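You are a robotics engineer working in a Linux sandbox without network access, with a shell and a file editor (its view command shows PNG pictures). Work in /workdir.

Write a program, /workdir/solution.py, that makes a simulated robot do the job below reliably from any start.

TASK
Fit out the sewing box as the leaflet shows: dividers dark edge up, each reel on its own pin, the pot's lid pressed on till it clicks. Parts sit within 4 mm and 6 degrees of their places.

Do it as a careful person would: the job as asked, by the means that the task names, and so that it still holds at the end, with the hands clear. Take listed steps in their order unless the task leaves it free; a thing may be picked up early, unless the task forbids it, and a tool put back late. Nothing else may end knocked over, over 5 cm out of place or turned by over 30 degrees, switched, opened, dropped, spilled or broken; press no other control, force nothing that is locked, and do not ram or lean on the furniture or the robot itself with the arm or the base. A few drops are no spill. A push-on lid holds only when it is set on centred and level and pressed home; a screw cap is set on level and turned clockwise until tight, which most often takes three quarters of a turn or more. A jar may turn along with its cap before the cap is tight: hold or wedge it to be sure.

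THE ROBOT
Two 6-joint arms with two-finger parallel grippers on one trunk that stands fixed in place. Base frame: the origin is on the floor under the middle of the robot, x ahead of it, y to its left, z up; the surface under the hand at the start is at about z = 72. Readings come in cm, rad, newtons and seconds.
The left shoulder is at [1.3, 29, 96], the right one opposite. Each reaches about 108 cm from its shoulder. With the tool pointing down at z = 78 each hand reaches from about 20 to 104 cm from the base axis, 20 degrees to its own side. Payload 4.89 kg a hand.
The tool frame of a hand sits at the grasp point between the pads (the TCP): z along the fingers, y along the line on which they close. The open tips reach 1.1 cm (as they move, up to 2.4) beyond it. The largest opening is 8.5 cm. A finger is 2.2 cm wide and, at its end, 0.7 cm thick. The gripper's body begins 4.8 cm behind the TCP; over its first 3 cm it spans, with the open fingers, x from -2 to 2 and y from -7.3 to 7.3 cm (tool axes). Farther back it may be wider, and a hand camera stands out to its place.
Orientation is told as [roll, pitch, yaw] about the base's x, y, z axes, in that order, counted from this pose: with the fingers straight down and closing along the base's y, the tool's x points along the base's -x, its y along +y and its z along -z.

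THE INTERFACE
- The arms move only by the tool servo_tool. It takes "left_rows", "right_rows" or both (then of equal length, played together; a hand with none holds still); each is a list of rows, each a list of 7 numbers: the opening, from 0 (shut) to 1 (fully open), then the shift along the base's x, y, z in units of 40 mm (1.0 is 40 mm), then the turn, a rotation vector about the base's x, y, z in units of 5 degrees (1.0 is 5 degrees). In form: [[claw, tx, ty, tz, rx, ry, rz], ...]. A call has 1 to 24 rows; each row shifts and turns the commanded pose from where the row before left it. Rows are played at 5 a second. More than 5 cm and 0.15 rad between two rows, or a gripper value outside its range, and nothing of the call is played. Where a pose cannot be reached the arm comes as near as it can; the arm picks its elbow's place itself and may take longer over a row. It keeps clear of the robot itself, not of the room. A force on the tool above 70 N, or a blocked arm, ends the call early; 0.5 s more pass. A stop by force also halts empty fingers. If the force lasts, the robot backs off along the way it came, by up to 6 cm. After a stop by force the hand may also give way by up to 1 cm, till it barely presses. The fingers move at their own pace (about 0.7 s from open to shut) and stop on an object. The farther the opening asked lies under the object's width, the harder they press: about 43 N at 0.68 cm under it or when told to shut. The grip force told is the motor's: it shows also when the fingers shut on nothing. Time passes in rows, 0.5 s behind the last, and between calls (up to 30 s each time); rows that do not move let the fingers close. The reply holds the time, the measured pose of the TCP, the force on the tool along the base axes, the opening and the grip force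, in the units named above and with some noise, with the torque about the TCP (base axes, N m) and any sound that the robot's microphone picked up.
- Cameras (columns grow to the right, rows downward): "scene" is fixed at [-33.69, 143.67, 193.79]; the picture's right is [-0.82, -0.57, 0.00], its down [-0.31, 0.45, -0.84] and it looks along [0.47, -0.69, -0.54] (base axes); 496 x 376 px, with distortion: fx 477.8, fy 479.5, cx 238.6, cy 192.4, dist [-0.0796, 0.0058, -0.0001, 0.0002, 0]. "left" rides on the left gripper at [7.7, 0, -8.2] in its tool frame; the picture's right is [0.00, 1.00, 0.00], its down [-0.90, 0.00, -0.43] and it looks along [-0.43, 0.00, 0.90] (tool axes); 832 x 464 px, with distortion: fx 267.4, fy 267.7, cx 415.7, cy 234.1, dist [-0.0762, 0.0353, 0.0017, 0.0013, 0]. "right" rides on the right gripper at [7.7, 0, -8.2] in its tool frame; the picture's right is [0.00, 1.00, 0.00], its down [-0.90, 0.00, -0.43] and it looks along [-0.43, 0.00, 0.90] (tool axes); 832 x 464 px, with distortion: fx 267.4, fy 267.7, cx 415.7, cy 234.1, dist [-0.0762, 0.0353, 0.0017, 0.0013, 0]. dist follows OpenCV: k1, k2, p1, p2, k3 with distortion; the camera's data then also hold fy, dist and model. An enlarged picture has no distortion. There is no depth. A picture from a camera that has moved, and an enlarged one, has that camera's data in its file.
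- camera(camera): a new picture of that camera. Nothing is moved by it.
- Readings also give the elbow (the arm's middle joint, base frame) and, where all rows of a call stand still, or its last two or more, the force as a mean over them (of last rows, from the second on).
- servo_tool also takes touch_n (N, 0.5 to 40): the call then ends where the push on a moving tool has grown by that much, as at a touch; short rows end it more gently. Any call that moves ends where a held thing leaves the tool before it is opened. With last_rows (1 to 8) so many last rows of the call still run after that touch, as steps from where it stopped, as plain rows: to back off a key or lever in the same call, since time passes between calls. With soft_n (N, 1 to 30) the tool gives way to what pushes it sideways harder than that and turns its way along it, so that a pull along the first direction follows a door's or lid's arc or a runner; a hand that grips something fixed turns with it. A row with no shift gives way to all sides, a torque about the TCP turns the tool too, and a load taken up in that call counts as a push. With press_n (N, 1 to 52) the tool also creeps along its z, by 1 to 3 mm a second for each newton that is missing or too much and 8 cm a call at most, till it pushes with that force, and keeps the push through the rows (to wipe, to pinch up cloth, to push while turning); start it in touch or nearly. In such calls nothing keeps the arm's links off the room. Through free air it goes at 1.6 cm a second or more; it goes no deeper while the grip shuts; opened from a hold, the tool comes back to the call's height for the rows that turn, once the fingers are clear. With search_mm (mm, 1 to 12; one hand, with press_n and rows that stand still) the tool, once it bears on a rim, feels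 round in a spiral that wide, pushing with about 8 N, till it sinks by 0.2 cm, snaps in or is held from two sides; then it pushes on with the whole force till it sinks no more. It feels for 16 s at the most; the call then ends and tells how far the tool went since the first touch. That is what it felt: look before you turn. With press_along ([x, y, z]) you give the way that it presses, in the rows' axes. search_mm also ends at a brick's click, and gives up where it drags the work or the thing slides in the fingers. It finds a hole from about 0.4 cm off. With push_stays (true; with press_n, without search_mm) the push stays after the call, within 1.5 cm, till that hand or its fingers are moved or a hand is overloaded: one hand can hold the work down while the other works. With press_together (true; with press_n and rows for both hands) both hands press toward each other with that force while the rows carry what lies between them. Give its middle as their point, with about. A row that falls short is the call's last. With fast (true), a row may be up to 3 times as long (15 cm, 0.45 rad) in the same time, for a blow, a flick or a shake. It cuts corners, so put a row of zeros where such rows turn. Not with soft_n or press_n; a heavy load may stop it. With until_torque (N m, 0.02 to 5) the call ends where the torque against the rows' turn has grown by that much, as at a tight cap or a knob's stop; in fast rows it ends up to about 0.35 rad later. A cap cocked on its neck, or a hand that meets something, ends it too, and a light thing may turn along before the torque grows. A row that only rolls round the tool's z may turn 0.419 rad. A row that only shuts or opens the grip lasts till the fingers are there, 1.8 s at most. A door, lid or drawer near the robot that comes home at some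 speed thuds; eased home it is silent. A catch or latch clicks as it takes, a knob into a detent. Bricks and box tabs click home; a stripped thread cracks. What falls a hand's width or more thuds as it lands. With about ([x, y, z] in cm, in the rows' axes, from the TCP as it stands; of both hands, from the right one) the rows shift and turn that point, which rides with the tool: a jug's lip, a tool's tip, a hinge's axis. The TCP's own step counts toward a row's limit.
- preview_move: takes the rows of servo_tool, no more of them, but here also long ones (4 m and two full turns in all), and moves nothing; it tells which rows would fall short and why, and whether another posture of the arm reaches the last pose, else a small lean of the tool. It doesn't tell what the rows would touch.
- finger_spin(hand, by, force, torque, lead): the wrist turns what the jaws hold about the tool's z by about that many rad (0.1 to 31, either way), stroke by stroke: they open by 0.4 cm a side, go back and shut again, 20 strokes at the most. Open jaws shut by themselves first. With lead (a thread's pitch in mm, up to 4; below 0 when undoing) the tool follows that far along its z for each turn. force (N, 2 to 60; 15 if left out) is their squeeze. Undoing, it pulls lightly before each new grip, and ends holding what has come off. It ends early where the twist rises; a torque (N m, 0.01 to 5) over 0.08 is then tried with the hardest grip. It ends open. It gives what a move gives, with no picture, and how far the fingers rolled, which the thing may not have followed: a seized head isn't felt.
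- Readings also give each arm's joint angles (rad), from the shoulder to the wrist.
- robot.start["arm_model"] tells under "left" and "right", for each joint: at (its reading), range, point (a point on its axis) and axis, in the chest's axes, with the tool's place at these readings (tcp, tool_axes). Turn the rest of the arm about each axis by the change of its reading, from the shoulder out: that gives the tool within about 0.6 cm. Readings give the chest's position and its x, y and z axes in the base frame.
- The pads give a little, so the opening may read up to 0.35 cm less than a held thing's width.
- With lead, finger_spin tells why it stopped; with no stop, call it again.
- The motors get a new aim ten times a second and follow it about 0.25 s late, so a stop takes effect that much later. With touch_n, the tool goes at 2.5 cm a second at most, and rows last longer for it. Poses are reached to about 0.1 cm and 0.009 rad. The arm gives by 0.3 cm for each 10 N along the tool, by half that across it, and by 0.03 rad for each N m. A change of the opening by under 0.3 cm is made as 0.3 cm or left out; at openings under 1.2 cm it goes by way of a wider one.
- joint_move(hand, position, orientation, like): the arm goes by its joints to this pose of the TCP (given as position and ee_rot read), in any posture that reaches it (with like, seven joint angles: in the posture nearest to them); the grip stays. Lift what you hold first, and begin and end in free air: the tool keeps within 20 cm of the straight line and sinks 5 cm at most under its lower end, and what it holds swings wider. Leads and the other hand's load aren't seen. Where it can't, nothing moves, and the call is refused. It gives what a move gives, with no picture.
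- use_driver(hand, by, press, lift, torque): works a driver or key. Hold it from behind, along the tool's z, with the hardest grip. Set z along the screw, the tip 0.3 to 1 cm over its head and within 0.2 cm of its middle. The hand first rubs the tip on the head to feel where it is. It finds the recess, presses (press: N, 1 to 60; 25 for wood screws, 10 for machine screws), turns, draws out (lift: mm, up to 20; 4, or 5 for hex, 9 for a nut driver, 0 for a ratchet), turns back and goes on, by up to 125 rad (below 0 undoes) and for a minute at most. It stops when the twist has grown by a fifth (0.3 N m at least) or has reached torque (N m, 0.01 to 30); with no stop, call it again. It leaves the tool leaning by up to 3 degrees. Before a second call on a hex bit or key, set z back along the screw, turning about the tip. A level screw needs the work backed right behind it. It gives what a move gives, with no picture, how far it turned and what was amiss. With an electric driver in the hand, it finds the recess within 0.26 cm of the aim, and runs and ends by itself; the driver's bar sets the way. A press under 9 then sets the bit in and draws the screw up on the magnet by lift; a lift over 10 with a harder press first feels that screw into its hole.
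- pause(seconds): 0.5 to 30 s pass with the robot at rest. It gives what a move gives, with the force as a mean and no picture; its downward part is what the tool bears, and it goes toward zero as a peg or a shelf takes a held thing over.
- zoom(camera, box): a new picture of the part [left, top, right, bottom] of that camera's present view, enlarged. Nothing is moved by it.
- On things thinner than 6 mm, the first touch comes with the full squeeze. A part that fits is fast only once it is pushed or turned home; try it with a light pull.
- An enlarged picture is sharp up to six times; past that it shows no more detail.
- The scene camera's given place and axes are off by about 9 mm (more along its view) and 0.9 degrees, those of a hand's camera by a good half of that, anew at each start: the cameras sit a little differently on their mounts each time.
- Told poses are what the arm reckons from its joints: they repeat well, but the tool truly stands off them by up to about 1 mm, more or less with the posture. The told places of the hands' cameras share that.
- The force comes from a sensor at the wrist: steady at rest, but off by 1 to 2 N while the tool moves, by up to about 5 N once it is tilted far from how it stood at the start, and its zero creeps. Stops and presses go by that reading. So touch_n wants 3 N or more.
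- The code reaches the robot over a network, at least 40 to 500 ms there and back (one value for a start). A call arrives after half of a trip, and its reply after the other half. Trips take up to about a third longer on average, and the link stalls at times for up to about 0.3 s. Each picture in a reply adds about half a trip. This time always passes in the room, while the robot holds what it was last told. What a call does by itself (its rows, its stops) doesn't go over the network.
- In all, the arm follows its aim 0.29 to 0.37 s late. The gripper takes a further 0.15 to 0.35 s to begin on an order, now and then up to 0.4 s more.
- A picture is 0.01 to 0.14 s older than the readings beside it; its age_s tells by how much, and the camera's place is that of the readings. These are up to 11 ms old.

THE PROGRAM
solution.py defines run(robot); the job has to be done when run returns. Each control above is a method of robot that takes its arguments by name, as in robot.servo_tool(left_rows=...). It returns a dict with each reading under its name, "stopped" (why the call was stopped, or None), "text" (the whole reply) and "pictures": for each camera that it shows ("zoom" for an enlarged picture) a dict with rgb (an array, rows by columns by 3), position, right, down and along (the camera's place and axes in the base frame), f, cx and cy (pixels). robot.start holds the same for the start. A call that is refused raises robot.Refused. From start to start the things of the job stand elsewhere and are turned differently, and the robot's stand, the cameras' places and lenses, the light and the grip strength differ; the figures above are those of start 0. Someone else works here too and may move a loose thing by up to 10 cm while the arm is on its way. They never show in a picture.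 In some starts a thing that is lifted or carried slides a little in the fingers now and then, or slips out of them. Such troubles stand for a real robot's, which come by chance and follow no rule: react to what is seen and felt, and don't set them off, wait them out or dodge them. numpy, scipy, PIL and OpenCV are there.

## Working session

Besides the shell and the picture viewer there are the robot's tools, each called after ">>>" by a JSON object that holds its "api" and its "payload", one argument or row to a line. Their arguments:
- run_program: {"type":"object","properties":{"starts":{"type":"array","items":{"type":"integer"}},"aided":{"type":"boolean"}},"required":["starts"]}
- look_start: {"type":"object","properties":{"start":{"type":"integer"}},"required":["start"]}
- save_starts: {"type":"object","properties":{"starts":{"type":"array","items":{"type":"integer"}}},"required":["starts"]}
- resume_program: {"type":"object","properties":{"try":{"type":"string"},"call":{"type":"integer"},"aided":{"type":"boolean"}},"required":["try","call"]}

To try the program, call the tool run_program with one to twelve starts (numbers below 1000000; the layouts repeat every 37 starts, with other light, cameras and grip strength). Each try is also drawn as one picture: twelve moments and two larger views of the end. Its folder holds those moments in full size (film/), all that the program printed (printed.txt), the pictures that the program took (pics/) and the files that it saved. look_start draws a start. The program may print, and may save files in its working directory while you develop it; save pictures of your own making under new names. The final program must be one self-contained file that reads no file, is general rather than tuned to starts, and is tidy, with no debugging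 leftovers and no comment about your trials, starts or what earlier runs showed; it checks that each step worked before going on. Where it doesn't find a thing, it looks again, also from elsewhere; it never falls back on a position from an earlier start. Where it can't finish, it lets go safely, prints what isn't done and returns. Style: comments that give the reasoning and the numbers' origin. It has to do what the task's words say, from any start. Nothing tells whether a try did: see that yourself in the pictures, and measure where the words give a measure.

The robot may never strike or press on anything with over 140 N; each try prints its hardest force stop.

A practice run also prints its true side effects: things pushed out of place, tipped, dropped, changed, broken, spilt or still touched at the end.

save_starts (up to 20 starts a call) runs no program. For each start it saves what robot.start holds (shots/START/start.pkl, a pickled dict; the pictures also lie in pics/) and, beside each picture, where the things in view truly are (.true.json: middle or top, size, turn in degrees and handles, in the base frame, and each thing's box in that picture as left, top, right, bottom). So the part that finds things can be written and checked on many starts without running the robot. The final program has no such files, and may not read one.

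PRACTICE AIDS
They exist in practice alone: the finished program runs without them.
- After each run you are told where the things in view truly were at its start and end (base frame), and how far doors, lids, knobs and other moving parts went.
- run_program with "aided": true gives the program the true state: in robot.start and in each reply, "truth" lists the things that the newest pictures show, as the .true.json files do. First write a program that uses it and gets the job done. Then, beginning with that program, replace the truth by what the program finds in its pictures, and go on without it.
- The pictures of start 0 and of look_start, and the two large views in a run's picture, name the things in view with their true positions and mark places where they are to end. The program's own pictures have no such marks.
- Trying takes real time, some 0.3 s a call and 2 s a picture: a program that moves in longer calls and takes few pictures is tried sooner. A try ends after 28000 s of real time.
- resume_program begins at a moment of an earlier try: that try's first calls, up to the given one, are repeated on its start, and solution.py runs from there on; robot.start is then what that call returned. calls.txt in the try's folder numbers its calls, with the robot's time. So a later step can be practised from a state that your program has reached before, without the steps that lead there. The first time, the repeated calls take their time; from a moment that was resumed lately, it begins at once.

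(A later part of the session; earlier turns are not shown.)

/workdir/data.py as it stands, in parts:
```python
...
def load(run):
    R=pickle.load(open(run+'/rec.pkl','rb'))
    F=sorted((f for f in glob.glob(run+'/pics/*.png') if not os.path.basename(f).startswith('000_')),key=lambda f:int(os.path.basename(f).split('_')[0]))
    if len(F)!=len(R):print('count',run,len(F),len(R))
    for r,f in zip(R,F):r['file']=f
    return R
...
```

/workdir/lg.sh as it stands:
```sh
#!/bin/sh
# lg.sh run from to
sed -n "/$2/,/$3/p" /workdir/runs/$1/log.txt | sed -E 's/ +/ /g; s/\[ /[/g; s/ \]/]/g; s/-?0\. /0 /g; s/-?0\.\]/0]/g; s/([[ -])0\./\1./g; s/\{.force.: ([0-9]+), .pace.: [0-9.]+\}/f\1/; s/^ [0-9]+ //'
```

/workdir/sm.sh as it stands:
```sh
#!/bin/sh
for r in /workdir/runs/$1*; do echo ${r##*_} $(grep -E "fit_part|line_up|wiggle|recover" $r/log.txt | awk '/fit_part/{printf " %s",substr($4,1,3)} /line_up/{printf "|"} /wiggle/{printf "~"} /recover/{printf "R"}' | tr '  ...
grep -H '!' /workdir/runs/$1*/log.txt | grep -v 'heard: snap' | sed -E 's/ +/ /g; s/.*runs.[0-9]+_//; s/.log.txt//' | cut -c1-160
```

>>> {"api": "run_program", "payload": {
  "starts": [15,18,25,26,27,28,29,30,31,32,33,34],
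  "aided": true
}}

```text
start 15: the program ran to its end; ended at 811 s after 383 calls; force stops 0; side effects: none; picture: runs/019_start15/film.png
truly, at the start (base frame, cm): sewing box middle [44.5, 51.8, 74.7], turned -44.0 degrees; long divider middle [25.0, 69.5, 73.9], turned -45.0 degrees; short divider middle [21.8, 66.4, 73.9], turned -45.0 degrees; long divider middle [31.2, 75.7, 73.9], turned -45.0 degrees; short divider middle [28.1, 72.6, 73.9], turned -45.0 degrees; red cotton reel middle [71.8, 35.7, 74.7], turned -45.0 degrees; orange cotton reel middle [58.8, 39.5, 74.7], turned -45.0 degrees; yellow cotton reel middle [75.9, 31.6, 74.7], turned -45.0 degrees; green cotton reel middle [63.4, 44.1, 74.7], turned -45.0 degrees; blue cotton reel middle [62.9, 35.4, 74.7], turned -45.0 degrees; purple cotton reel middle [67.5, 40.0, 74.7], turned -45.0 degrees; pincushion block middle [55.2, 33.3, 75.3], turned -45.0 degrees; button pot middle [61.6, 26.9, 74.6], turned -45.0 degrees; brass thimble middle [66.3, 22.0, 73.6], turned -45.0 degrees; button pot lid middle [69.3, 28.7, 73.1], turned -45.0 degrees; divider tray middle [26.5, 71.1, 72.8], turned -45.0 degrees
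truly, at the end (base frame, cm): sewing box middle [44.4, 51.9, 74.7], turned -44.0 degrees; long divider middle [42.5, 49.9, 74.4], turned -44.0 degrees; short divider middle [41.9, 54.3, 74.4], turned -134.0 degrees; long divider middle [46.2, 53.8, 74.4], turned -44.0 degrees; short divider middle [46.9, 49.4, 74.4], turned -134.0 degrees; red cotton reel middle [43.1, 60.7, 75.2], turned -45.0 degrees; orange cotton reel middle [48.2, 55.8, 75.2], turned -45.0 degrees; yellow cotton reel middle [53.1, 50.9, 75.2], turned -46.0 degrees; green cotton reel middle [39.3, 56.8, 75.2], turned -45.0 degrees; blue cotton reel middle [44.4, 51.9, 75.2], turned -45.0 degrees; purple cotton reel middle [49.5, 47.0, 75.2], turned -45.0 degrees; pincushion block middle [35.5, 52.8, 75.8], turned -44.0 degrees; button pot middle [40.6, 48.0, 75.1], turned -43.0 degrees; brass thimble middle [45.7, 43.1, 76.5], turned -45.0 degrees; button pot lid middle [40.6, 48.0, 76.9], turned -45.0 degrees; sewing box leaflet middle [64.4, 70.9, 85.3], turned -45.0 degrees
The sewing box is fitted out.

start 18: the program ran to its end; ended at 725 s after 483 calls; force stops 0; side effects: none; picture: runs/019_start18/film.png
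truly, at the start (base frame, cm): sewing box middle [50.6, -44.2, 74.7], turned -135.0 degrees; long divider middle [69.5, -25.0, 73.9], turned -135.0 degrees; short divider middle [66.4, -21.8, 73.9], turned -135.0 degrees; long divider middle [75.7, -31.2, 73.9], turned -135.0 degrees; short divider middle [72.6, -28.1, 73.9], turned -135.0 degrees; red cotton reel middle [35.7, -71.8, 74.7], turned -135.0 degrees; orange cotton reel middle [39.5, -58.8, 74.7], turned -135.0 degrees; yellow cotton reel middle [31.6, -75.9, 74.7], turned -135.0 degrees; green cotton reel middle [44.1, -63.4, 74.7], turned -135.0 degrees; blue cotton reel middle [35.4, -62.9, 74.7], turned -135.0 degrees; purple cotton reel middle [40.0, -67.5, 74.7], turned -135.0 degrees; pincushion block middle [33.3, -55.2, 75.3], turned -135.0 degrees; button pot middle [26.9, -61.6, 74.6], turned -135.0 degrees; brass thimble middle [22.0, -66.3, 73.6], turned -135.0 degrees; button pot lid middle [28.7, -69.3, 73.1], turned -135.0 degrees; notions tray middle [32.9, -64.7, 72.8], turned -135.0 degrees
truly, at the end (base frame, cm): sewing box middle [50.6, -44.0, 74.7], turned -135.0 degrees; long divider middle [48.7, -42.1, 74.4], turned -135.0 degrees; short divider middle [48.1, -46.5, 74.4], turned 135.0 degrees; long divider middle [52.5, -45.9, 74.4], turned -135.0 degrees; short divider middle [53.1, -41.5, 74.4], turned 135.0 degrees; red cotton reel middle [59.4, -42.9, 75.2], turned -127.0 degrees; orange cotton reel middle [54.5, -47.9, 75.2], turned -140.0 degrees; yellow cotton reel middle [49.6, -52.8, 75.2], turned -135.0 degrees; green cotton reel middle [55.6, -39.1, 75.2], turned -135.0 degrees; blue cotton reel middle [50.7, -44.1, 75.2], turned -135.0 degrees; purple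 cotton reel middle [45.7, -49.0, 75.2], turned -134.0 degrees; pincushion block middle [51.7, -35.2, 75.8], turned -135.0 degrees; button pot middle [27.5, -60.7, 74.6], turned -136.0 degrees; brass thimble middle [22.0, -66.3, 73.6], turned -135.0 degrees; button pot lid middle [28.7, -69.3, 73.1], turned -135.0 degrees; notions tray middle [32.9, -64.7, 72.8], turned -135.0 degrees
purple reel: it is no longer where it was
button pot: it slipped out of the fingers
button pot: the right arm did not get to its goal
button pot: the right arm did not get to its goal
button pot: the right arm did not get to its goal
button pot: the right arm did not get to its goal
button pot: the right arm did not get to its goal
Stopped: the button pot could not be fitted.
Not fitted: button pot, thimble, lid.

start 25: the program ran to its end; ended at 759 s after 426 calls; force stops 0; side effects: none; picture: runs/019_start25/film.png
truly, at the start (base frame, cm): sewing box middle [77.0, -10.5, 74.7], turned -90.0 degrees; long divider middle [76.8, 16.5, 73.9], turned -90.0 degrees; short divider middle [72.4, 16.5, 73.9], turned -90.0 degrees; long divider middle [85.6, 16.5, 73.9], turned -90.0 degrees; short divider middle [81.2, 16.5, 73.9], turned -90.0 degrees; red cotton reel middle [86.0, -40.5, 74.7], turned -90.0 degrees; orange cotton reel middle [79.5, -28.7, 74.7], turned -90.0 degrees; yellow cotton reel middle [86.0, -46.3, 74.7], turned -90.0 degrees; green cotton reel middle [86.0, -28.7, 74.7], turned -90.0 degrees; blue cotton reel middle [79.5, -34.5, 74.7], turned -90.0 degrees; purple cotton reel middle [86.0, -34.5, 74.7], turned -90.0 degrees; pincushion block middle [72.6, -30.5, 75.3], turned -90.0 degrees; button pot middle [72.6, -39.5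, 74.6], turned -90.0 degrees; brass thimble middle [72.4, -46.3, 73.6], turned -90.0 degrees; button pot lid middle [79.3, -43.7, 73.1], turned -90.0 degrees; divider tray middle [79.0, 16.5, 72.8], turned -90.0 degrees
truly, at the end (base frame, cm): sewing box middle [76.8, -10.3, 74.7], turned -90.0 degrees; long divider middle [74.1, -10.4, 74.4], turned -90.0 degrees; short divider middle [76.8, -6.9, 74.4], turned -180.0 degrees; long divider middle [79.5, -10.3, 74.4], turned -90.0 degrees; short divider middle [76.8, -13.8, 74.4], turned -180.0 degrees; red cotton reel middle [82.1, -3.4, 75.2], turned -90.0 degrees; orange cotton reel middle [82.2, -10.4, 75.2], turned -77.0 degrees; yellow cotton reel middle [82.2, -17.4, 75.2], turned -90.0 degrees; green cotton reel middle [76.8, -3.3, 75.2], turned -90.0 degrees; blue cotton reel middle [76.9, -10.4, 75.2], turned -90.0 degrees; purple cotton reel middle [76.9, -17.3, 75.2], turned -90.0 degrees; pincushion block middle [71.3, -3.3, 75.8], turned -90.0 degrees; button pot middle [71.4, -10.4, 75.1], turned -89.0 degrees; brass thimble middle [71.4, -17.4, 76.5], turned -90.0 degrees; button pot lid middle [71.4, -10.4, 76.9], turned -90.0 degrees
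orange reel: it is no longer where it was
The sewing box is fitted out.

start 26: the program ran to its end; ended at 706 s after 394 calls; force stops 0; side effects: none; picture: runs/019_start26/film.png
truly, at the start (base frame, cm): sewing box middle [73.9, -9.5, 74.7], turned -89.0 degrees; long divider middle [71.8, 16.5, 73.9], turned -90.0 degrees; short divider middle [67.4, 16.5, 73.9], turned -90.0 degrees; long divider middle [80.6, 16.5, 73.9], turned -90.0 degrees; short divider middle [76.2, 16.5, 73.9], turned -90.0 degrees; red cotton reel middle [81.0, -40.5, 74.7], turned -90.0 degrees; orange cotton reel middle [74.5, -28.7, 74.7], turned -90.0 degrees; yellow cotton reel middle [81.0, -46.3, 74.7], turned -90.0 degrees; green cotton reel middle [81.0, -28.7, 74.7], turned -90.0 degrees; blue cotton reel middle [74.5, -34.5, 74.7], turned -90.0 degrees; purple cotton reel middle [81.0, -34.5, 74.7], turned -90.0 degrees; pincushion block middle [67.6, -30.5, 75.3], turned -90.0 degrees; button pot middle [67.6, -39.5, 74.6], turned -90.0 degrees; brass thimble middle [67.4, -46.3, 73.6], turned -90.0 degrees; button pot lid middle [74.3, -43.7, 73.1], turned -90.0 degrees; divider tray middle [74.0, 16.5, 72.8], turned -90.0 degrees
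truly, at the end (base frame, cm): sewing box middle [73.8, -9.4, 74.7], turned -89.0 degrees; long divider middle [71.1, -9.5, 74.4], turned -89.0 degrees; short divider middle [73.6, -5.9, 74.4], turned -179.0 degrees; long divider middle [76.4, -9.3, 74.4], turned -89.0 degrees; short divider middle [73.8, -12.8, 74.4], turned -179.0 degrees; red cotton reel middle [79.1, -2.3, 75.2], turned -90.0 degrees; orange cotton reel middle [79.2, -9.2, 75.2], turned -90.0 degrees; yellow cotton reel middle [79.4, -16.2, 75.2], turned -90.0 degrees; green cotton reel middle [73.7, -2.4, 75.2], turned -90.0 degrees; blue cotton reel middle [73.8, -9.4, 75.2], turned -90.0 degrees; purple cotton reel middle [74.0, -16.4, 75.2], turned -91.0 degrees; pincushion block middle [68.2, -2.5, 75.8], turned -89.0 degrees; button pot middle [68.4, -9.5, 75.1], turned -87.0 degrees; brass thimble middle [68.6, -16.5, 76.5], turned -90.0 degrees; button pot lid middle [68.4, -9.5, 76.9], turned -94.0 degrees
The sewing box is fitted out.

start 27: the program ran to its end; ended at 756 s after 405 calls; force stops 0; side effects: none; picture: runs/019_start27/film.png
truly, at the start (base frame, cm): sewing box middle [77.4, -9.1, 74.7], turned -92.0 degrees; long divider middle [76.8, 16.5, 73.9], turned -90.0 degrees; short divider middle [72.4, 16.5, 73.9], turned -90.0 degrees; long divider middle [85.6, 16.5, 73.9], turned -90.0 degrees; short divider middle [81.2, 16.5, 73.9], turned -90.0 degrees; red cotton reel middle [86.0, -40.5, 74.7], turned -90.0 degrees; orange cotton reel middle [79.5, -28.7, 74.7], turned -90.0 degrees; yellow cotton reel middle [86.0, -46.3, 74.7], turned -90.0 degrees; green cotton reel middle [86.0, -28.7, 74.7], turned -90.0 degrees; blue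 cotton reel middle [79.5, -34.5, 74.7], turned -90.0 degrees; purple cotton reel middle [86.0, -34.5, 74.7], turned -90.0 degrees; pincushion block middle [72.6, -30.5, 75.3], turned -90.0 degrees; button pot middle [72.6, -39.5, 74.6], turned -90.0 degrees; brass thimble middle [72.4, -46.3, 73.6], turned -90.0 degrees; button pot lid middle [79.3, -43.7, 73.1], turned -90.0 degrees; notions tray middle [79.0, -37.5, 72.8], turned -90.0 degrees
truly, at the end (base frame, cm): sewing box middle [77.3, -8.9, 74.7], turned -91.0 degrees; long divider middle [74.6, -8.8, 74.4], turned -91.0 degrees; short divider middle [77.4, -5.4, 74.4], turned -1.0 degrees; long divider middle [80.0, -8.9, 74.4], turned -91.0 degrees; short divider middle [77.1, -12.3, 74.4], turned -1.0 degrees; red cotton reel middle [82.9, -2.0, 75.2], turned -90.0 degrees; orange cotton reel middle [82.7, -9.1, 75.2], turned -90.0 degrees; yellow cotton reel middle [82.6, -16.0, 75.2], turned -90.0 degrees; green cotton reel middle [77.5, -1.9, 75.2], turned -90.0 degrees; blue cotton reel middle [77.2, -8.9, 75.2], turned -89.0 degrees; purple cotton reel middle [77.2, -15.9, 75.2], turned -89.0 degrees; pincushion block middle [72.2, -1.8, 75.8], turned -91.0 degrees; button pot middle [71.9, -8.8, 75.1], turned -91.0 degrees; brass thimble middle [71.7, -15.8, 76.5], turned -90.0 degrees; button pot lid middle [71.9, -8.8, 76.9], turned -90.0 degrees
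The sewing box is fitted out.

start 28: the program ran to its end; ended at 754 s after 412 calls; force stops 0; side effects: none; picture: runs/019_start28/film.png
truly, at the start (base frame, cm): sewing box middle [77.1, -9.8, 74.7], turned -88.0 degrees; long divider middle [76.8, 16.5, 73.9], turned -90.0 degrees; short divider middle [72.4, 16.5, 73.9], turned -90.0 degrees; long divider middle [85.6, 16.5, 73.9], turned -90.0 degrees; short divider middle [81.2, 16.5, 73.9], turned -90.0 degrees; red cotton reel middle [86.0, -40.5, 74.7], turned -90.0 degrees; orange cotton reel middle [79.5, -28.7, 74.7], turned -90.0 degrees; yellow cotton reel middle [86.0, -46.3, 74.7], turned -90.0 degrees; green cotton reel middle [86.0, -28.7, 74.7], turned -90.0 degrees; blue cotton reel middle [79.5, -34.5, 74.7], turned -90.0 degrees; purple cotton reel middle [86.0, -34.5, 74.7], turned -90.0 degrees; pincushion block middle [72.6, -30.5, 75.3], turned -90.0 degrees; button pot middle [72.6, -39.5, 74.6], turned -90.0 degrees; brass thimble middle [72.4, -46.3, 73.6], turned -90.0 degrees; button pot lid middle [79.3, -43.7, 73.1], turned -90.0 degrees; notions tray middle [79.0, -37.5, 72.8], turned -90.0 degrees
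truly, at the end (base frame, cm): sewing box middle [76.8, -9.7, 74.7], turned -89.0 degrees; long divider middle [74.2, -9.8, 74.4], turned -89.0 degrees; short divider middle [76.9, -13.2, 74.4], turned -178.0 degrees; long divider middle [79.5, -9.6, 74.4], turned -89.0 degrees; short divider middle [76.8, -6.2, 74.4], turned -179.0 degrees; red cotton reel middle [82.1, -2.5, 75.2], turned -90.0 degrees; orange cotton reel middle [82.3, -9.6, 75.2], turned -90.0 degrees; yellow cotton reel middle [82.5, -16.6, 75.2], turned -90.0 degrees; green cotton reel middle [76.7, -2.7, 75.2], turned -102.0 degrees; blue cotton reel middle [76.9, -9.7, 75.2], turned -90.0 degrees; purple cotton reel middle [77.1, -16.7, 75.2], turned -90.0 degrees; pincushion block middle [71.2, -2.9, 75.8], turned -89.0 degrees; button pot middle [71.6, -9.8, 75.1], turned -89.0 degrees; brass thimble middle [71.7, -16.8, 76.5], turned -90.0 degrees; button pot lid middle [71.6, -9.8, 76.9], turned -90.0 degrees
green reel: it is no longer where it was
The sewing box is fitted out.

start 29: the program ran to its end; ended at 733 s after 390 calls; force stops 0; side effects: none; picture: runs/019_start29/film.png
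truly, at the start (base frame, cm): sewing box middle [82.0, -0.5, 74.7], turned -90.0 degrees; long divider middle [82.3, 28.1, 73.9], turned -91.0 degrees; short divider middle [77.9, 28.2, 73.9], turned -91.0 degrees; long divider middle [91.1, 28.0, 73.9], turned -91.0 degrees; short divider middle [86.7, 28.0, 73.9], turned -91.0 degrees; red cotton reel middle [91.0, -30.5, 74.7], turned -90.0 degrees; orange cotton reel middle [84.5, -18.7, 74.7], turned -90.0 degrees; yellow cotton reel middle [91.0, -36.3, 74.7], turned -90.0 degrees; green cotton reel middle [91.0, -18.7, 74.7], turned -90.0 degrees; blue cotton reel middle [84.5, -24.5, 74.7], turned -90.0 degrees; purple cotton reel middle [91.0, -24.5, 74.7], turned -90.0 degrees; pincushion block middle [77.6, -20.5, 75.3], turned -90.0 degrees; button pot middle [77.6, -29.5, 74.6], turned -90.0 degrees; brass thimble middle [77.4, -36.3, 73.6], turned -90.0 degrees; button pot lid middle [84.3, -33.7, 73.1], turned -90.0 degrees; divider tray middle [84.5, 28.1, 72.8], turned -91.0 degrees
truly, at the end (base frame, cm): sewing box middle [81.8, -0.2, 74.7], turned -90.0 degrees; long divider middle [79.1, -0.3, 74.4], turned -90.0 degrees; short divider middle [81.7, 3.2, 74.4], turned 180.0 degrees; long divider middle [84.5, -0.2, 74.4], turned -90.0 degrees; short divider middle [81.7, -3.7, 74.4], turned -180.0 degrees; red cotton reel middle [87.3, 6.7, 75.2], turned -90.0 degrees; orange cotton reel middle [87.3, -0.3, 75.2], turned -90.0 degrees; yellow cotton reel middle [87.2, -7.3, 75.2], turned -90.0 degrees; green cotton reel middle [81.9, 6.7, 75.2], turned -90.0 degrees; blue cotton reel middle [81.8, -0.2, 75.2], turned -90.0 degrees; purple cotton reel middle [81.8, -7.3, 75.2], turned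 -90.0 degrees; pincushion block middle [76.4, 6.8, 75.8], turned -90.0 degrees; button pot middle [76.4, -0.2, 75.1], turned -91.0 degrees; brass thimble middle [76.4, -7.2, 76.5], turned -90.0 degrees; button pot lid middle [76.4, -0.2, 76.9], turned -90.0 degrees; muddy handkerchief middle [34.7, -73.2, 76.1], its own corners [[46.7, -65.2, 76.1], [27.4, -61.2, 76.1], [23.3, -80.7, 76.1], [42.6, -84.7, 76.1]], 100% lying open
The sewing box is fitted out.

start 30: the program ran to its end; ended at 829 s after 398 calls; force stops 0; side effects: none; picture: runs/019_start30/film.png
truly, at the start (base frame, cm): sewing box middle [67.4, -9.9, 74.7], turned -88.0 degrees; long divider middle [66.8, 16.5, 73.9], turned -90.0 degrees; short divider middle [62.4, 16.5, 73.9], turned -90.0 degrees; long divider middle [75.6, 16.5, 73.9], turned -90.0 degrees; short divider middle [71.2, 16.5, 73.9], turned -90.0 degrees; red cotton reel middle [76.0, -40.5, 74.7], turned -90.0 degrees; orange cotton reel middle [69.5, -28.7, 74.7], turned -90.0 degrees; yellow cotton reel middle [76.0, -46.3, 74.7], turned -90.0 degrees; green cotton reel middle [76.0, -28.7, 74.7], turned -90.0 degrees; blue cotton reel middle [69.5, -34.5, 74.7], turned -90.0 degrees; purple cotton reel middle [76.0, -34.5, 74.7], turned -90.0 degrees; pincushion block middle [62.6, -30.5, 75.3], turned -90.0 degrees; button pot middle [62.6, -39.5, 74.6], turned -90.0 degrees; brass thimble middle [62.4, -46.3, 73.6], turned -90.0 degrees; button pot lid middle [69.3, -43.7, 73.1], turned -90.0 degrees; notions tray middle [69.0, -37.5, 72.8], turned -90.0 degrees
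truly, at the end (base frame, cm): sewing box middle [67.2, -9.8, 74.7], turned -88.0 degrees; long divider middle [64.5, -9.9, 74.4], turned -88.0 degrees; short divider middle [67.3, -13.3, 74.4], turned -178.0 degrees; long divider middle [69.9, -9.7, 74.4], turned -88.0 degrees; short divider middle [67.1, -6.4, 74.4], turned -178.0 degrees; red cotton reel middle [72.4, -2.6, 75.2], turned -90.0 degrees; orange cotton reel middle [72.7, -9.6, 75.2], turned -90.0 degrees; yellow cotton reel middle [72.9, -16.7, 75.2], turned -90.0 degrees; green cotton reel middle [66.9, -2.8, 75.2], turned -90.0 degrees; blue cotton reel middle [67.2, -9.9, 75.2], turned -90.0 degrees; purple cotton reel middle [67.5, -16.9, 75.2], turned -90.0 degrees; pincushion block middle [61.6, -3.1, 75.8], turned -88.0 degrees; button pot middle [61.9, -10.1, 75.1], turned -90.0 degrees; brass thimble middle [62.1, -17.1, 76.5], turned -90.0 degrees; button pot lid middle [61.9, -10.1, 76.9], turned -90.0 degrees; notions tray middle [69.0, -37.5, 72.8], turned -90.0 degrees
The sewing box is fitted out.

start 31: the program ran to its end; ended at 815 s after 386 calls; force stops 0; side effects: none; picture: runs/019_start31/film.png
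truly, at the start (base frame, cm): sewing box middle [72.0, -0.5, 74.7], turned -90.0 degrees; long divider middle [71.8, 26.5, 73.9], turned -90.0 degrees; short divider middle [67.4, 26.5, 73.9], turned -90.0 degrees; long divider middle [80.6, 26.5, 73.9], turned -90.0 degrees; short divider middle [76.2, 26.5, 73.9], turned -90.0 degrees; red cotton reel middle [81.0, -30.5, 74.7], turned -90.0 degrees; orange cotton reel middle [74.5, -18.7, 74.7], turned -90.0 degrees; yellow cotton reel middle [81.0, -36.3, 74.7], turned -90.0 degrees; green cotton reel middle [81.0, -18.7, 74.7], turned -90.0 degrees; blue cotton reel middle [74.5, -24.5, 74.7], turned -90.0 degrees; purple cotton reel middle [81.0, -24.5, 74.7], turned -90.0 degrees; pincushion block middle [67.6, -20.5, 75.3], turned -90.0 degrees; button pot middle [67.6, -29.5, 74.6], turned -90.0 degrees; brass thimble middle [67.4, -36.3, 73.6], turned -90.0 degrees; button pot lid middle [74.3, -33.7, 73.1], turned -90.0 degrees; notions tray middle [74.0, -27.5, 72.8], turned -90.0 degrees
truly, at the end (base frame, cm): sewing box middle [71.8, -0.2, 74.7], turned -90.0 degrees; long divider middle [69.1, -0.2, 74.4], turned -90.0 degrees; short divider middle [71.8, -3.7, 74.4], turned -180.0 degrees; long divider middle [74.5, -0.2, 74.4], turned -90.0 degrees; short divider middle [71.8, 3.3, 74.4], turned -180.0 degrees; red cotton reel middle [77.3, 6.8, 75.2], turned -90.0 degrees; orange cotton reel middle [77.3, -0.2, 75.2], turned -89.0 degrees; yellow cotton reel middle [77.3, -7.2, 75.2], turned -90.0 degrees; green cotton reel middle [71.8, 6.8, 75.2], turned -90.0 degrees; blue cotton reel middle [71.9, -0.2, 75.2], turned -90.0 degrees; purple cotton reel middle [71.9, -7.2, 75.2], turned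 -88.0 degrees; pincushion block middle [66.4, 6.7, 75.8], turned -90.0 degrees; button pot middle [66.4, -0.3, 75.1], turned -91.0 degrees; brass thimble middle [66.4, -7.3, 76.5], turned -90.0 degrees; button pot lid middle [66.4, -0.3, 76.9], turned -89.0 degrees; muddy handkerchief middle [24.8, -73.2, 76.1], its own corners [[36.7, -65.2, 76.1], [17.4, -61.2, 76.1], [13.3, -80.7, 76.1], [32.6, -84.6, 76.1]], 100% lying open
The sewing box is fitted out.

start 32: the program ran to its end; ended at 738 s after 406 calls; force stops 0; side effects: none; picture: runs/019_start32/film.png
truly, at the start (base frame, cm): sewing box middle [72.0, 0.5, 74.7], turned -91.0 degrees; long divider middle [72.4, 28.0, 73.9], turned -89.0 degrees; short divider middle [68.0, 27.9, 73.9], turned -89.0 degrees; long divider middle [81.2, 28.3, 73.9], turned -89.0 degrees; short divider middle [76.8, 28.1, 73.9], turned -89.0 degrees; red cotton reel middle [81.0, -30.5, 74.7], turned -90.0 degrees; orange cotton reel middle [74.5, -18.7, 74.7], turned -90.0 degrees; yellow cotton reel middle [81.0, -36.3, 74.7], turned -90.0 degrees; green cotton reel middle [81.0, -18.7, 74.7], turned -90.0 degrees; blue cotton reel middle [74.5, -24.5, 74.7], turned -90.0 degrees; purple cotton reel middle [81.0, -24.5, 74.7], turned -90.0 degrees; pincushion block middle [67.6, -20.5, 75.3], turned -90.0 degrees; button pot middle [67.6, -29.5, 74.6], turned -90.0 degrees; brass thimble middle [67.4, -36.3, 73.6], turned -90.0 degrees; button pot lid middle [74.3, -33.7, 73.1], turned -90.0 degrees; divider tray middle [74.6, 28.1, 72.8], turned -89.0 degrees
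truly, at the end (base frame, cm): sewing box middle [71.9, 0.6, 74.7], turned -92.0 degrees; long divider middle [69.2, 0.7, 74.4], turned -92.0 degrees; short divider middle [72.0, 4.0, 74.4], turned -2.0 degrees; long divider middle [74.6, 0.5, 74.4], turned -92.0 degrees; short divider middle [71.8, -2.9, 74.4], turned -2.0 degrees; red cotton reel middle [77.6, 7.4, 75.2], turned -90.0 degrees; orange cotton reel middle [77.4, 0.4, 75.2], turned -90.0 degrees; yellow cotton reel middle [77.1, -6.5, 75.2], turned -89.0 degrees; green cotton reel middle [72.1, 7.6, 75.2], turned -90.0 degrees; blue cotton reel middle [72.0, 0.6, 75.2], turned -91.0 degrees; purple cotton reel middle [71.8, -6.5, 75.2], turned -90.0 degrees; pincushion block middle [66.7, 7.7, 75.8], turned -91.0 degrees; button pot middle [66.6, 0.7, 75.1], turned -91.0 degrees; brass thimble middle [66.4, -6.3, 76.5], turned -90.0 degrees; button pot lid middle [66.6, 0.7, 76.9], turned -90.0 degrees; muddy handkerchief middle [24.7, -73.2, 76.1], its own corners [[36.7, -65.2, 76.1], [17.4, -61.2, 76.1], [13.3, -80.7, 76.1], [32.6, -84.7, 76.1]], 100% lying open
blue reel: it is no longer where it was
The sewing box is fitted out.

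start 33: the program ran to its end; ended at 719 s after 398 calls; force stops 0; side effects: none; picture: runs/019_start33/film.png
truly, at the start (base frame, cm): sewing box middle [83.2, 0.1, 74.7], turned -88.0 degrees; long divider middle [81.8, 26.5, 73.9], turned -90.0 degrees; short divider middle [77.4, 26.5, 73.9], turned -90.0 degrees; long divider middle [90.6, 26.5, 73.9], turned -90.0 degrees; short divider middle [86.2, 26.5, 73.9], turned -90.0 degrees; red cotton reel middle [91.0, -30.5, 74.7], turned -90.0 degrees; orange cotton reel middle [84.5, -18.7, 74.7], turned -90.0 degrees; yellow cotton reel middle [91.0, -36.3, 74.7], turned -90.0 degrees; green cotton reel middle [91.0, -18.7, 74.7], turned -90.0 degrees; blue cotton reel middle [84.5, -24.5, 74.7], turned -90.0 degrees; purple cotton reel middle [91.0, -24.5, 74.7], turned -90.0 degrees; pincushion block middle [77.6, -20.5, 75.3], turned -90.0 degrees; button pot middle [77.6, -29.5, 74.6], turned -90.0 degrees; brass thimble middle [77.4, -36.3, 73.6], turned -90.0 degrees; button pot lid middle [84.3, -33.7, 73.1], turned -90.0 degrees; notions tray middle [84.0, -27.5, 72.8], turned -90.0 degrees
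truly, at the end (base frame, cm): sewing box middle [83.0, 0.4, 74.7], turned -88.0 degrees; long divider middle [80.3, 0.3, 74.4], turned -88.0 degrees; short divider middle [82.8, 3.9, 74.4], turned -178.0 degrees; long divider middle [85.6, 0.5, 74.4], turned -88.0 degrees; short divider middle [83.0, -3.1, 74.4], turned -178.0 degrees; red cotton reel middle [88.2, 7.6, 75.2], turned -92.0 degrees; orange cotton reel middle [88.4, 0.5, 75.2], turned -90.0 degrees; yellow cotton reel middle [88.6, -6.4, 75.2], turned -90.0 degrees; green cotton reel middle [82.8, 7.4, 75.2], turned -90.0 degrees; blue cotton reel middle [83.0, 0.3, 75.2], turned -90.0 degrees; purple cotton reel middle [83.2, -6.7, 75.2], turned -90.0 degrees; pincushion block middle [77.4, 7.2, 75.8], turned -88.0 degrees; button pot middle [77.8, 0.3, 75.1], turned -88.0 degrees; brass thimble middle [77.8, -6.8, 76.5], turned -90.0 degrees; button pot lid middle [77.8, 0.3, 76.9], turned -90.0 degrees; muddy handkerchief middle [34.8, -73.2, 76.1], its own corners [[46.7, -65.2, 76.1], [27.4, -61.2, 76.1], [23.3, -80.6, 76.1], [42.6, -84.6, 76.1]], 100% lying open
red reel: it is no longer where it was
The sewing box is fitted out.

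start 34: the program ran to its end; ended at 761 s after 420 calls; force stops 0; side effects: none; picture: runs/019_start34/film.png
truly, at the start (base frame, cm): sewing box middle [83.0, -4.6, 74.7], turned -92.0 degrees; long divider middle [81.8, 21.5, 73.9], turned -90.0 degrees; short divider middle [77.4, 21.5, 73.9], turned -90.0 degrees; long divider middle [90.6, 21.5, 73.9], turned -90.0 degrees; short divider middle [86.2, 21.5, 73.9], turned -90.0 degrees; red cotton reel middle [91.0, -35.5, 74.7], turned -90.0 degrees; orange cotton reel middle [84.5, -23.7, 74.7], turned -90.0 degrees; yellow cotton reel middle [91.0, -41.3, 74.7], turned -90.0 degrees; green cotton reel middle [91.0, -23.7, 74.7], turned -90.0 degrees; blue cotton reel middle [84.5, -29.5, 74.7], turned -90.0 degrees; purple cotton reel middle [91.0, -29.5, 74.7], turned -90.0 degrees; pincushion block middle [77.6, -25.5, 75.3], turned -90.0 degrees; button pot middle [77.6, -34.5, 74.6], turned -90.0 degrees; brass thimble middle [77.4, -41.3, 73.6], turned -90.0 degrees; button pot lid middle [84.3, -38.7, 73.1], turned -90.0 degrees; notions tray middle [84.0, -32.5, 72.8], turned -90.0 degrees
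truly, at the end (base frame, cm): sewing box middle [82.8, -4.5, 74.7], turned -92.0 degrees; long divider middle [80.2, -4.4, 74.4], turned -92.0 degrees; short divider middle [82.7, -8.0, 74.4], turned -2.0 degrees; long divider middle [85.5, -4.6, 74.4], turned -92.0 degrees; short divider middle [83.0, -1.0, 74.4], turned -2.0 degrees; red cotton reel middle [88.5, 2.3, 75.2], turned -90.0 degrees; orange cotton reel middle [88.3, -4.7, 75.2], turned -90.0 degrees; yellow cotton reel middle [88.1, -11.7, 75.2], turned -90.0 degrees; green cotton reel middle [83.1, 2.5, 75.2], turned -90.0 degrees; blue cotton reel middle [82.9, -4.5, 75.2], turned -90.0 degrees; purple cotton reel middle [82.7, -11.5, 75.2], turned -90.0 degrees; pincushion block middle [77.7, 2.6, 75.8], turned -92.0 degrees; button pot middle [77.5, -4.5, 75.1], turned -91.0 degrees; brass thimble middle [77.2, -11.4, 76.5], turned -90.0 degrees; button pot lid middle [77.5, -4.5, 76.9], turned -89.0 degrees; muddy handkerchief middle [34.8, -78.2, 76.1], its own corners [[46.7, -70.2, 76.1], [27.4, -66.2, 76.1], [23.3, -85.6, 76.1], [42.6, -89.6, 76.1]], 100% lying open
red reel: it is no longer where it was
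The sewing box is fitted out.
```

```bash
cd /workdir && ./sm.sh 019; ./lg.sh 019_start18 'fit_part button' 'cpu' | head -70 | cut -c1-200
```

```text
start15
start18 purR| but|RRRRRR
start25 oraR|
start26
start27
start28 yel|| greR|
start29
start30
start31
start32 bluR|
start33 redR|
start34 redR| lid||
start18: 474 c255 ! TROUBLE it is no longer where it was
start18: 577 c315 ! STOP stopped in row 7 (right hand): the held thing left the tool; the commanded pose is now the measured one
start18: 577 c315 ! TROUBLE it slipped out of the fingers
start18: 605 c347 ! right hand out of reach, approached as far as the arm can: row 2 (row 2: the arm would meet the robot's body; short by 0.4 cm and 0.035 rad)
start18: 606 c348 ! right hand out of reach, approached as far as the arm can: row 1 (row 1: the arm would meet the robot's body; short by 1.3 cm and 0.105 rad)
start18: 606 c348 ! TROUBLE the right arm did not get to its goal
start18: 633 c380 ! right hand out of reach, approached as far as the arm can: row 2 (row 2: the arm would meet the robot's body; short by 0.3 cm and 0.017 rad)
start18: 634 c381 ! right hand out of reach, approached as far as the arm can: row 1 (row 1: the arm would meet the robot's body; short by 1.3 cm and 0.105 rad)
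start18: 634 c381 ! TROUBLE the right arm did not get to its goal
start18: 661 c413 ! right hand out of reach, approached as far as the arm can: row 2 (row 2: the arm would meet the robot's body; short by 0.4 cm and 0.035 rad)
start18: 662 c414 ! right hand out of reach, approached as far as the arm can: row 1 (row 1: the arm would meet the robot's body; short by 1.3 cm and 0.105 rad)
start18: 662 c414 ! TROUBLE the right arm did not get to its goal
start18: 690 c446 ! right hand out of reach, approached as far as the arm can: row 3 (row 3: the arm would meet the robot's body; short by 1.2 cm and 0.105 rad)
start18: 691 c447 ! right hand out of reach, approached as far as the arm can: row 1 (row 1: the arm would meet the robot's body; short by 1.3 cm and 0.105 rad)
start18: 691 c447 ! TROUBLE the right arm did not get to its goal
start18: 718 c479 ! right hand out of reach, approached as far as the arm can: row 2 (row 2: the arm would meet the robot's body; short by 0.4 cm and 0.035 rad)
start18: 719 c480 ! right hand out of reach, approached as far as the arm can: row 1 (row 1: the arm would meet the robot's body; short by 1.3 cm and 0.105 rad)
start18: 719 c480 ! TROUBLE the right arm did not get to its goal
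start18: 721 c482 ! TROUBLE the button pot could not be fitted
start25: 376 c202 ! TROUBLE it is no longer where it was
start28: 448 c242 ! TROUBLE it is no longer where it was
start32: 459 c249 ! TROUBLE it is no longer where it was
start33: 312 c165 ! TROUBLE it is no longer where it was
start33: 706 c391 ! STOP stopped in row 2 (right hand): the held thing left the tool; the commanded pose is now the measured one
start34: 308 c163 ! TROUBLE it is no longer where it was
c307 fit_part button pot
c307 take button pot
c307 plan right [0 0 5.17][180 0 180]
c309 look 78 recheck
c309 track part .81 [.06 -.01 0][0 0 0]
c310 settle F[-.2 1. -1.2] M[-.16 -.03 0] op 5.53 z 9.98
c311 feel False f5 F[0 -.1 -.3] M[-.02 .01 .01] op 5.53 z 5.70
c312 look 79 recheck
c312 track part .72 [0 -.02 .1][0 0 0]
c313 jaws (3.6999999999999997,) F[-.5 .1 -.3] M[-.06 -.08 0] op 4.28 z 5.69
c314 line_up button pot
c315 ! STOP stopped in row 7 (right hand): the held thing left the tool; the commanded pose is now the measured one
c315 ! TROUBLE it slipped out of the fingers
c315 recover button pot
c316 jaws (4.24,) F[-.4 .9 -.2] M[-.16 -.08 0] op 4.20 z 13.13
c317 find_box
c320 look 80 find_box
c320 track box .84 [-.02 -.02 -.01][0 0 0]
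c320 fit box .84 [0 0 0][0 0 0]
c320 survey
c323 look 81 survey
c324 preview right hand would fall short: row 3, 4 (row 3: the arm would meet the robot's body; short by 4.0 cm and .157 rad; no clear posture reaches the last po
c325 preview right hand would fall short: row 3, 4, 5 (row 3: the arm would meet the robot's body; short by 3.2 cm and .14 rad; no clear posture reaches the last 
c328 look 82 survey
c328 locate lid .92[28.7 -69.3 72.5] .67[28.7 -69.6 72.]
c328 locate thimble .90[22. -66.2 72.5] .84[22. -66.4 72.]
c328 locate button pot .91[27.5 -60.8 72.5] .63[27.5 -60.9 72.]
c328 salvage button pot
c328 find_fallen button pot
c331 look 83 look_round
c332 preview right hand would fall short: row 4, 5, 6 (row 4: the arm would meet the robot's body; short by .4 cm and .07 rad; no clear posture reaches the last 
c333 preview right hand would fall short: row 3, 4, 5, 6, 7 (row 3: the arm would meet the robot's body; short by .4 cm and .052 rad; no clear posture reaches th
c336 look 84 look_round
c337 preview right hand would fall short: row 2, 3, 4, 5, 6, 7, 8, 9, 10 (row 2: the arm would meet the robot's body; short by .4 cm and .105 rad; another postur
c338 preview right hand would fall short: row 2, 3, 4, 5, 6, 7, 8, 9, 10 (row 2: the arm would meet the robot's body; short by .7 cm and .14 rad; another posture
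c339 preview right hand would fall short: row 3, 4, 5, 6, 7, 8, 9, 10 (row 3: the arm would meet the robot's body; short by .8 cm and .297 rad; another posture o
c340 preview right hand would fall short: row 4, 5, 6, 7, 8, 9, 10 (row 4: the arm would meet the robot's body; short by .4 cm and .227 rad; another posture of t
c341 preview right hand would fall short: row 2, 3, 4, 5, 6 (row 2: the arm would meet the robot's body; short by 1.1 cm and .192 rad; no clear posture reaches th
c342 preview right hand would fall short: row 2, 3, 4, 5, 6 (row 2: the arm would meet the robot's body; short by .6 cm and .14 rad; no clear posture reaches the
c343 preview right hand would fall short: row 2, 3, 4 (row 2: the arm would meet the robot's body; short by .8 cm and .157 rad; no clear posture reaches the last
c346 look 85 look_round
c346 fit part .83 [0 .03 .13][.1 -.2 0]
c346 fallen ('[28.18 -4.56 .65][.1 -.2 90]', 'tilt 0 true tilt 0 err [0 -.04 .13]')
c346 take button pot
c346 plan right [0 0 5.17][180 0 180]
c347 ! right hand out of reach, approached as far as the arm can: row 2 (row 2: the arm would meet the robot's body; short by .4 cm and .035 rad)
c348 ! right hand out of reach, approached as far as the arm can: row 1 (row 1: the arm would meet the robot's body; short by 1.3 cm and .105 rad)
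c348 ! TROUBLE the right arm did not get to its goal
c348 recover button pot
c349 jaws (8.36,) F[-.1 .9 .3] M[-.17 -.03 0] op 8.40 z 16.39
c350 find_box
c353 look 86 find_box
c353 track box .85 [.02 0 -.01][0 0 0]
c353 fit box .85 [0 0 0][0 0 0]
c353 survey
c356 look 87 survey
c357 preview right hand would fall short: row 3, 4 (row 3: the arm would meet the robot's body; short by 4.1 cm and .157 rad; no clear posture reaches the last po
c358 preview right hand would fall short: row 3, 4, 5 (row 3: the arm would meet the robot's body; short by 3.4 cm and .14 rad; no clear posture reaches the last 
c361 look 88 survey
c361 locate lid .92[28.7 -69.3 72.5] .80[28.8 -69.6 72.]
c361 locate thimble .93[21.9 -66.2 72.5] .81[22. -66.4 72.]
c361 locate button pot .90[27.5 -60.8 72.5] .63[27.6 -60.9 72.]
c361 salvage button pot
c361 find_fallen button pot
c364 look 89 look_round
c365 preview right hand would fall short: row 4, 5, 6 (row 4: the arm would meet the robot's body; short by .4 cm and .07 rad; no clear posture reaches the last 
c366 preview right hand would fall short: row 3, 4, 5, 6, 7 (row 3: the arm would meet the robot's body; short by .5 cm and .07 rad; no clear posture reaches the
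c369 look 90 look_round
c370 preview right hand would fall short: row 2, 3, 4, 5, 6, 7, 8, 9, 10 (row 2: the arm would meet the robot's body; short by .4 cm and .105 rad; another postur
c371 preview right hand would fall short: row 2, 3, 4, 5, 6, 7, 8, 9, 10 (row 2: the arm would meet the robot's body; short by .7 cm and .14 rad; another posture
```

```bash
cd /workdir && sed -n '344,350p' runs/019_start18/calls.txt | cut -c1-900; python - <<'E'
import pickle,numpy as np
np.set_printoptions(precision=2,suppress=True)
R=pickle.load(open('runs/019_start18/rec.pkl','rb'))
for i in (78,83,84,85): print(i,R[i]['T'][:3])
s=pickle.load(open([__import__('glob').glob('shots/*/start.pkl')][0][0],'rb'))
m=s['arm_model']['right']
for k in m: print(k,np.array(m[k]).round(2).tolist())
E
```

```text
344 600.2 s preview_move
345 602.6 s servo_tool
346 602.7 s zoom
347 605.0 s servo_tool
348 606.0 s servo_tool
349 607.6 s servo_tool
350 608.8 s servo_tool
78 [[ -0.71   0.71   0.    26.9 ]
 [  0.71   0.71  -0.   -61.61]
 [ -0.    -0.    -1.    81.96]]
83 [[ -0.71   0.71   0.06  28.76]
 [  0.7    0.71  -0.06 -62.11]
 [ -0.08  -0.    -1.    89.2 ]]
84 [[ -0.88  -0.26   0.41  24.38]
 [ -0.23   0.97   0.11 -61.7 ]
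 [ -0.42   0.    -0.91  89.06]]
85 [[ -0.91   0.26   0.33  25.61]
 [  0.24   0.97  -0.09 -60.32]
 [ -0.34  -0.    -0.94  89.18]]
at [-1.54, 0.12, 0.0, 1.87, 1.99, 1.57, -1.54]
range [[-2.97, 2.97], [-1.66, 1.95], [0.0, 0.0], [0.03, 2.86], [-1.15, 4.76], [-2.97, 2.97], [-3.05, 3.05]]
point [[6.0, -42.0, 0.0], [19.8, -41.64, 0.0], [19.8, -41.64, 0.0], [6.83, -47.01, 42.2], [7.75, -82.8, 26.23], [20.45, -82.47, 26.23], [20.71, -92.46, 16.22]]
axis [[0.0, 0.0, 1.0], [1.0, 0.03, 0.0], [0.0, 0.0, 0.0], [1.0, 0.03, 0.0], [-1.0, -0.03, 0.0], [-0.03, 1.0, 0.0], [0.0, 0.0, -1.0]]Traceback (most recent call last):
  File "<stdin>", line 7, in <module>
numpy._core._exceptions._UFuncOutputCastingError: Cannot cast ufunc 'multiply' output from dtype('float64') to dtype('bool') with casting rule 'same_kind'
```

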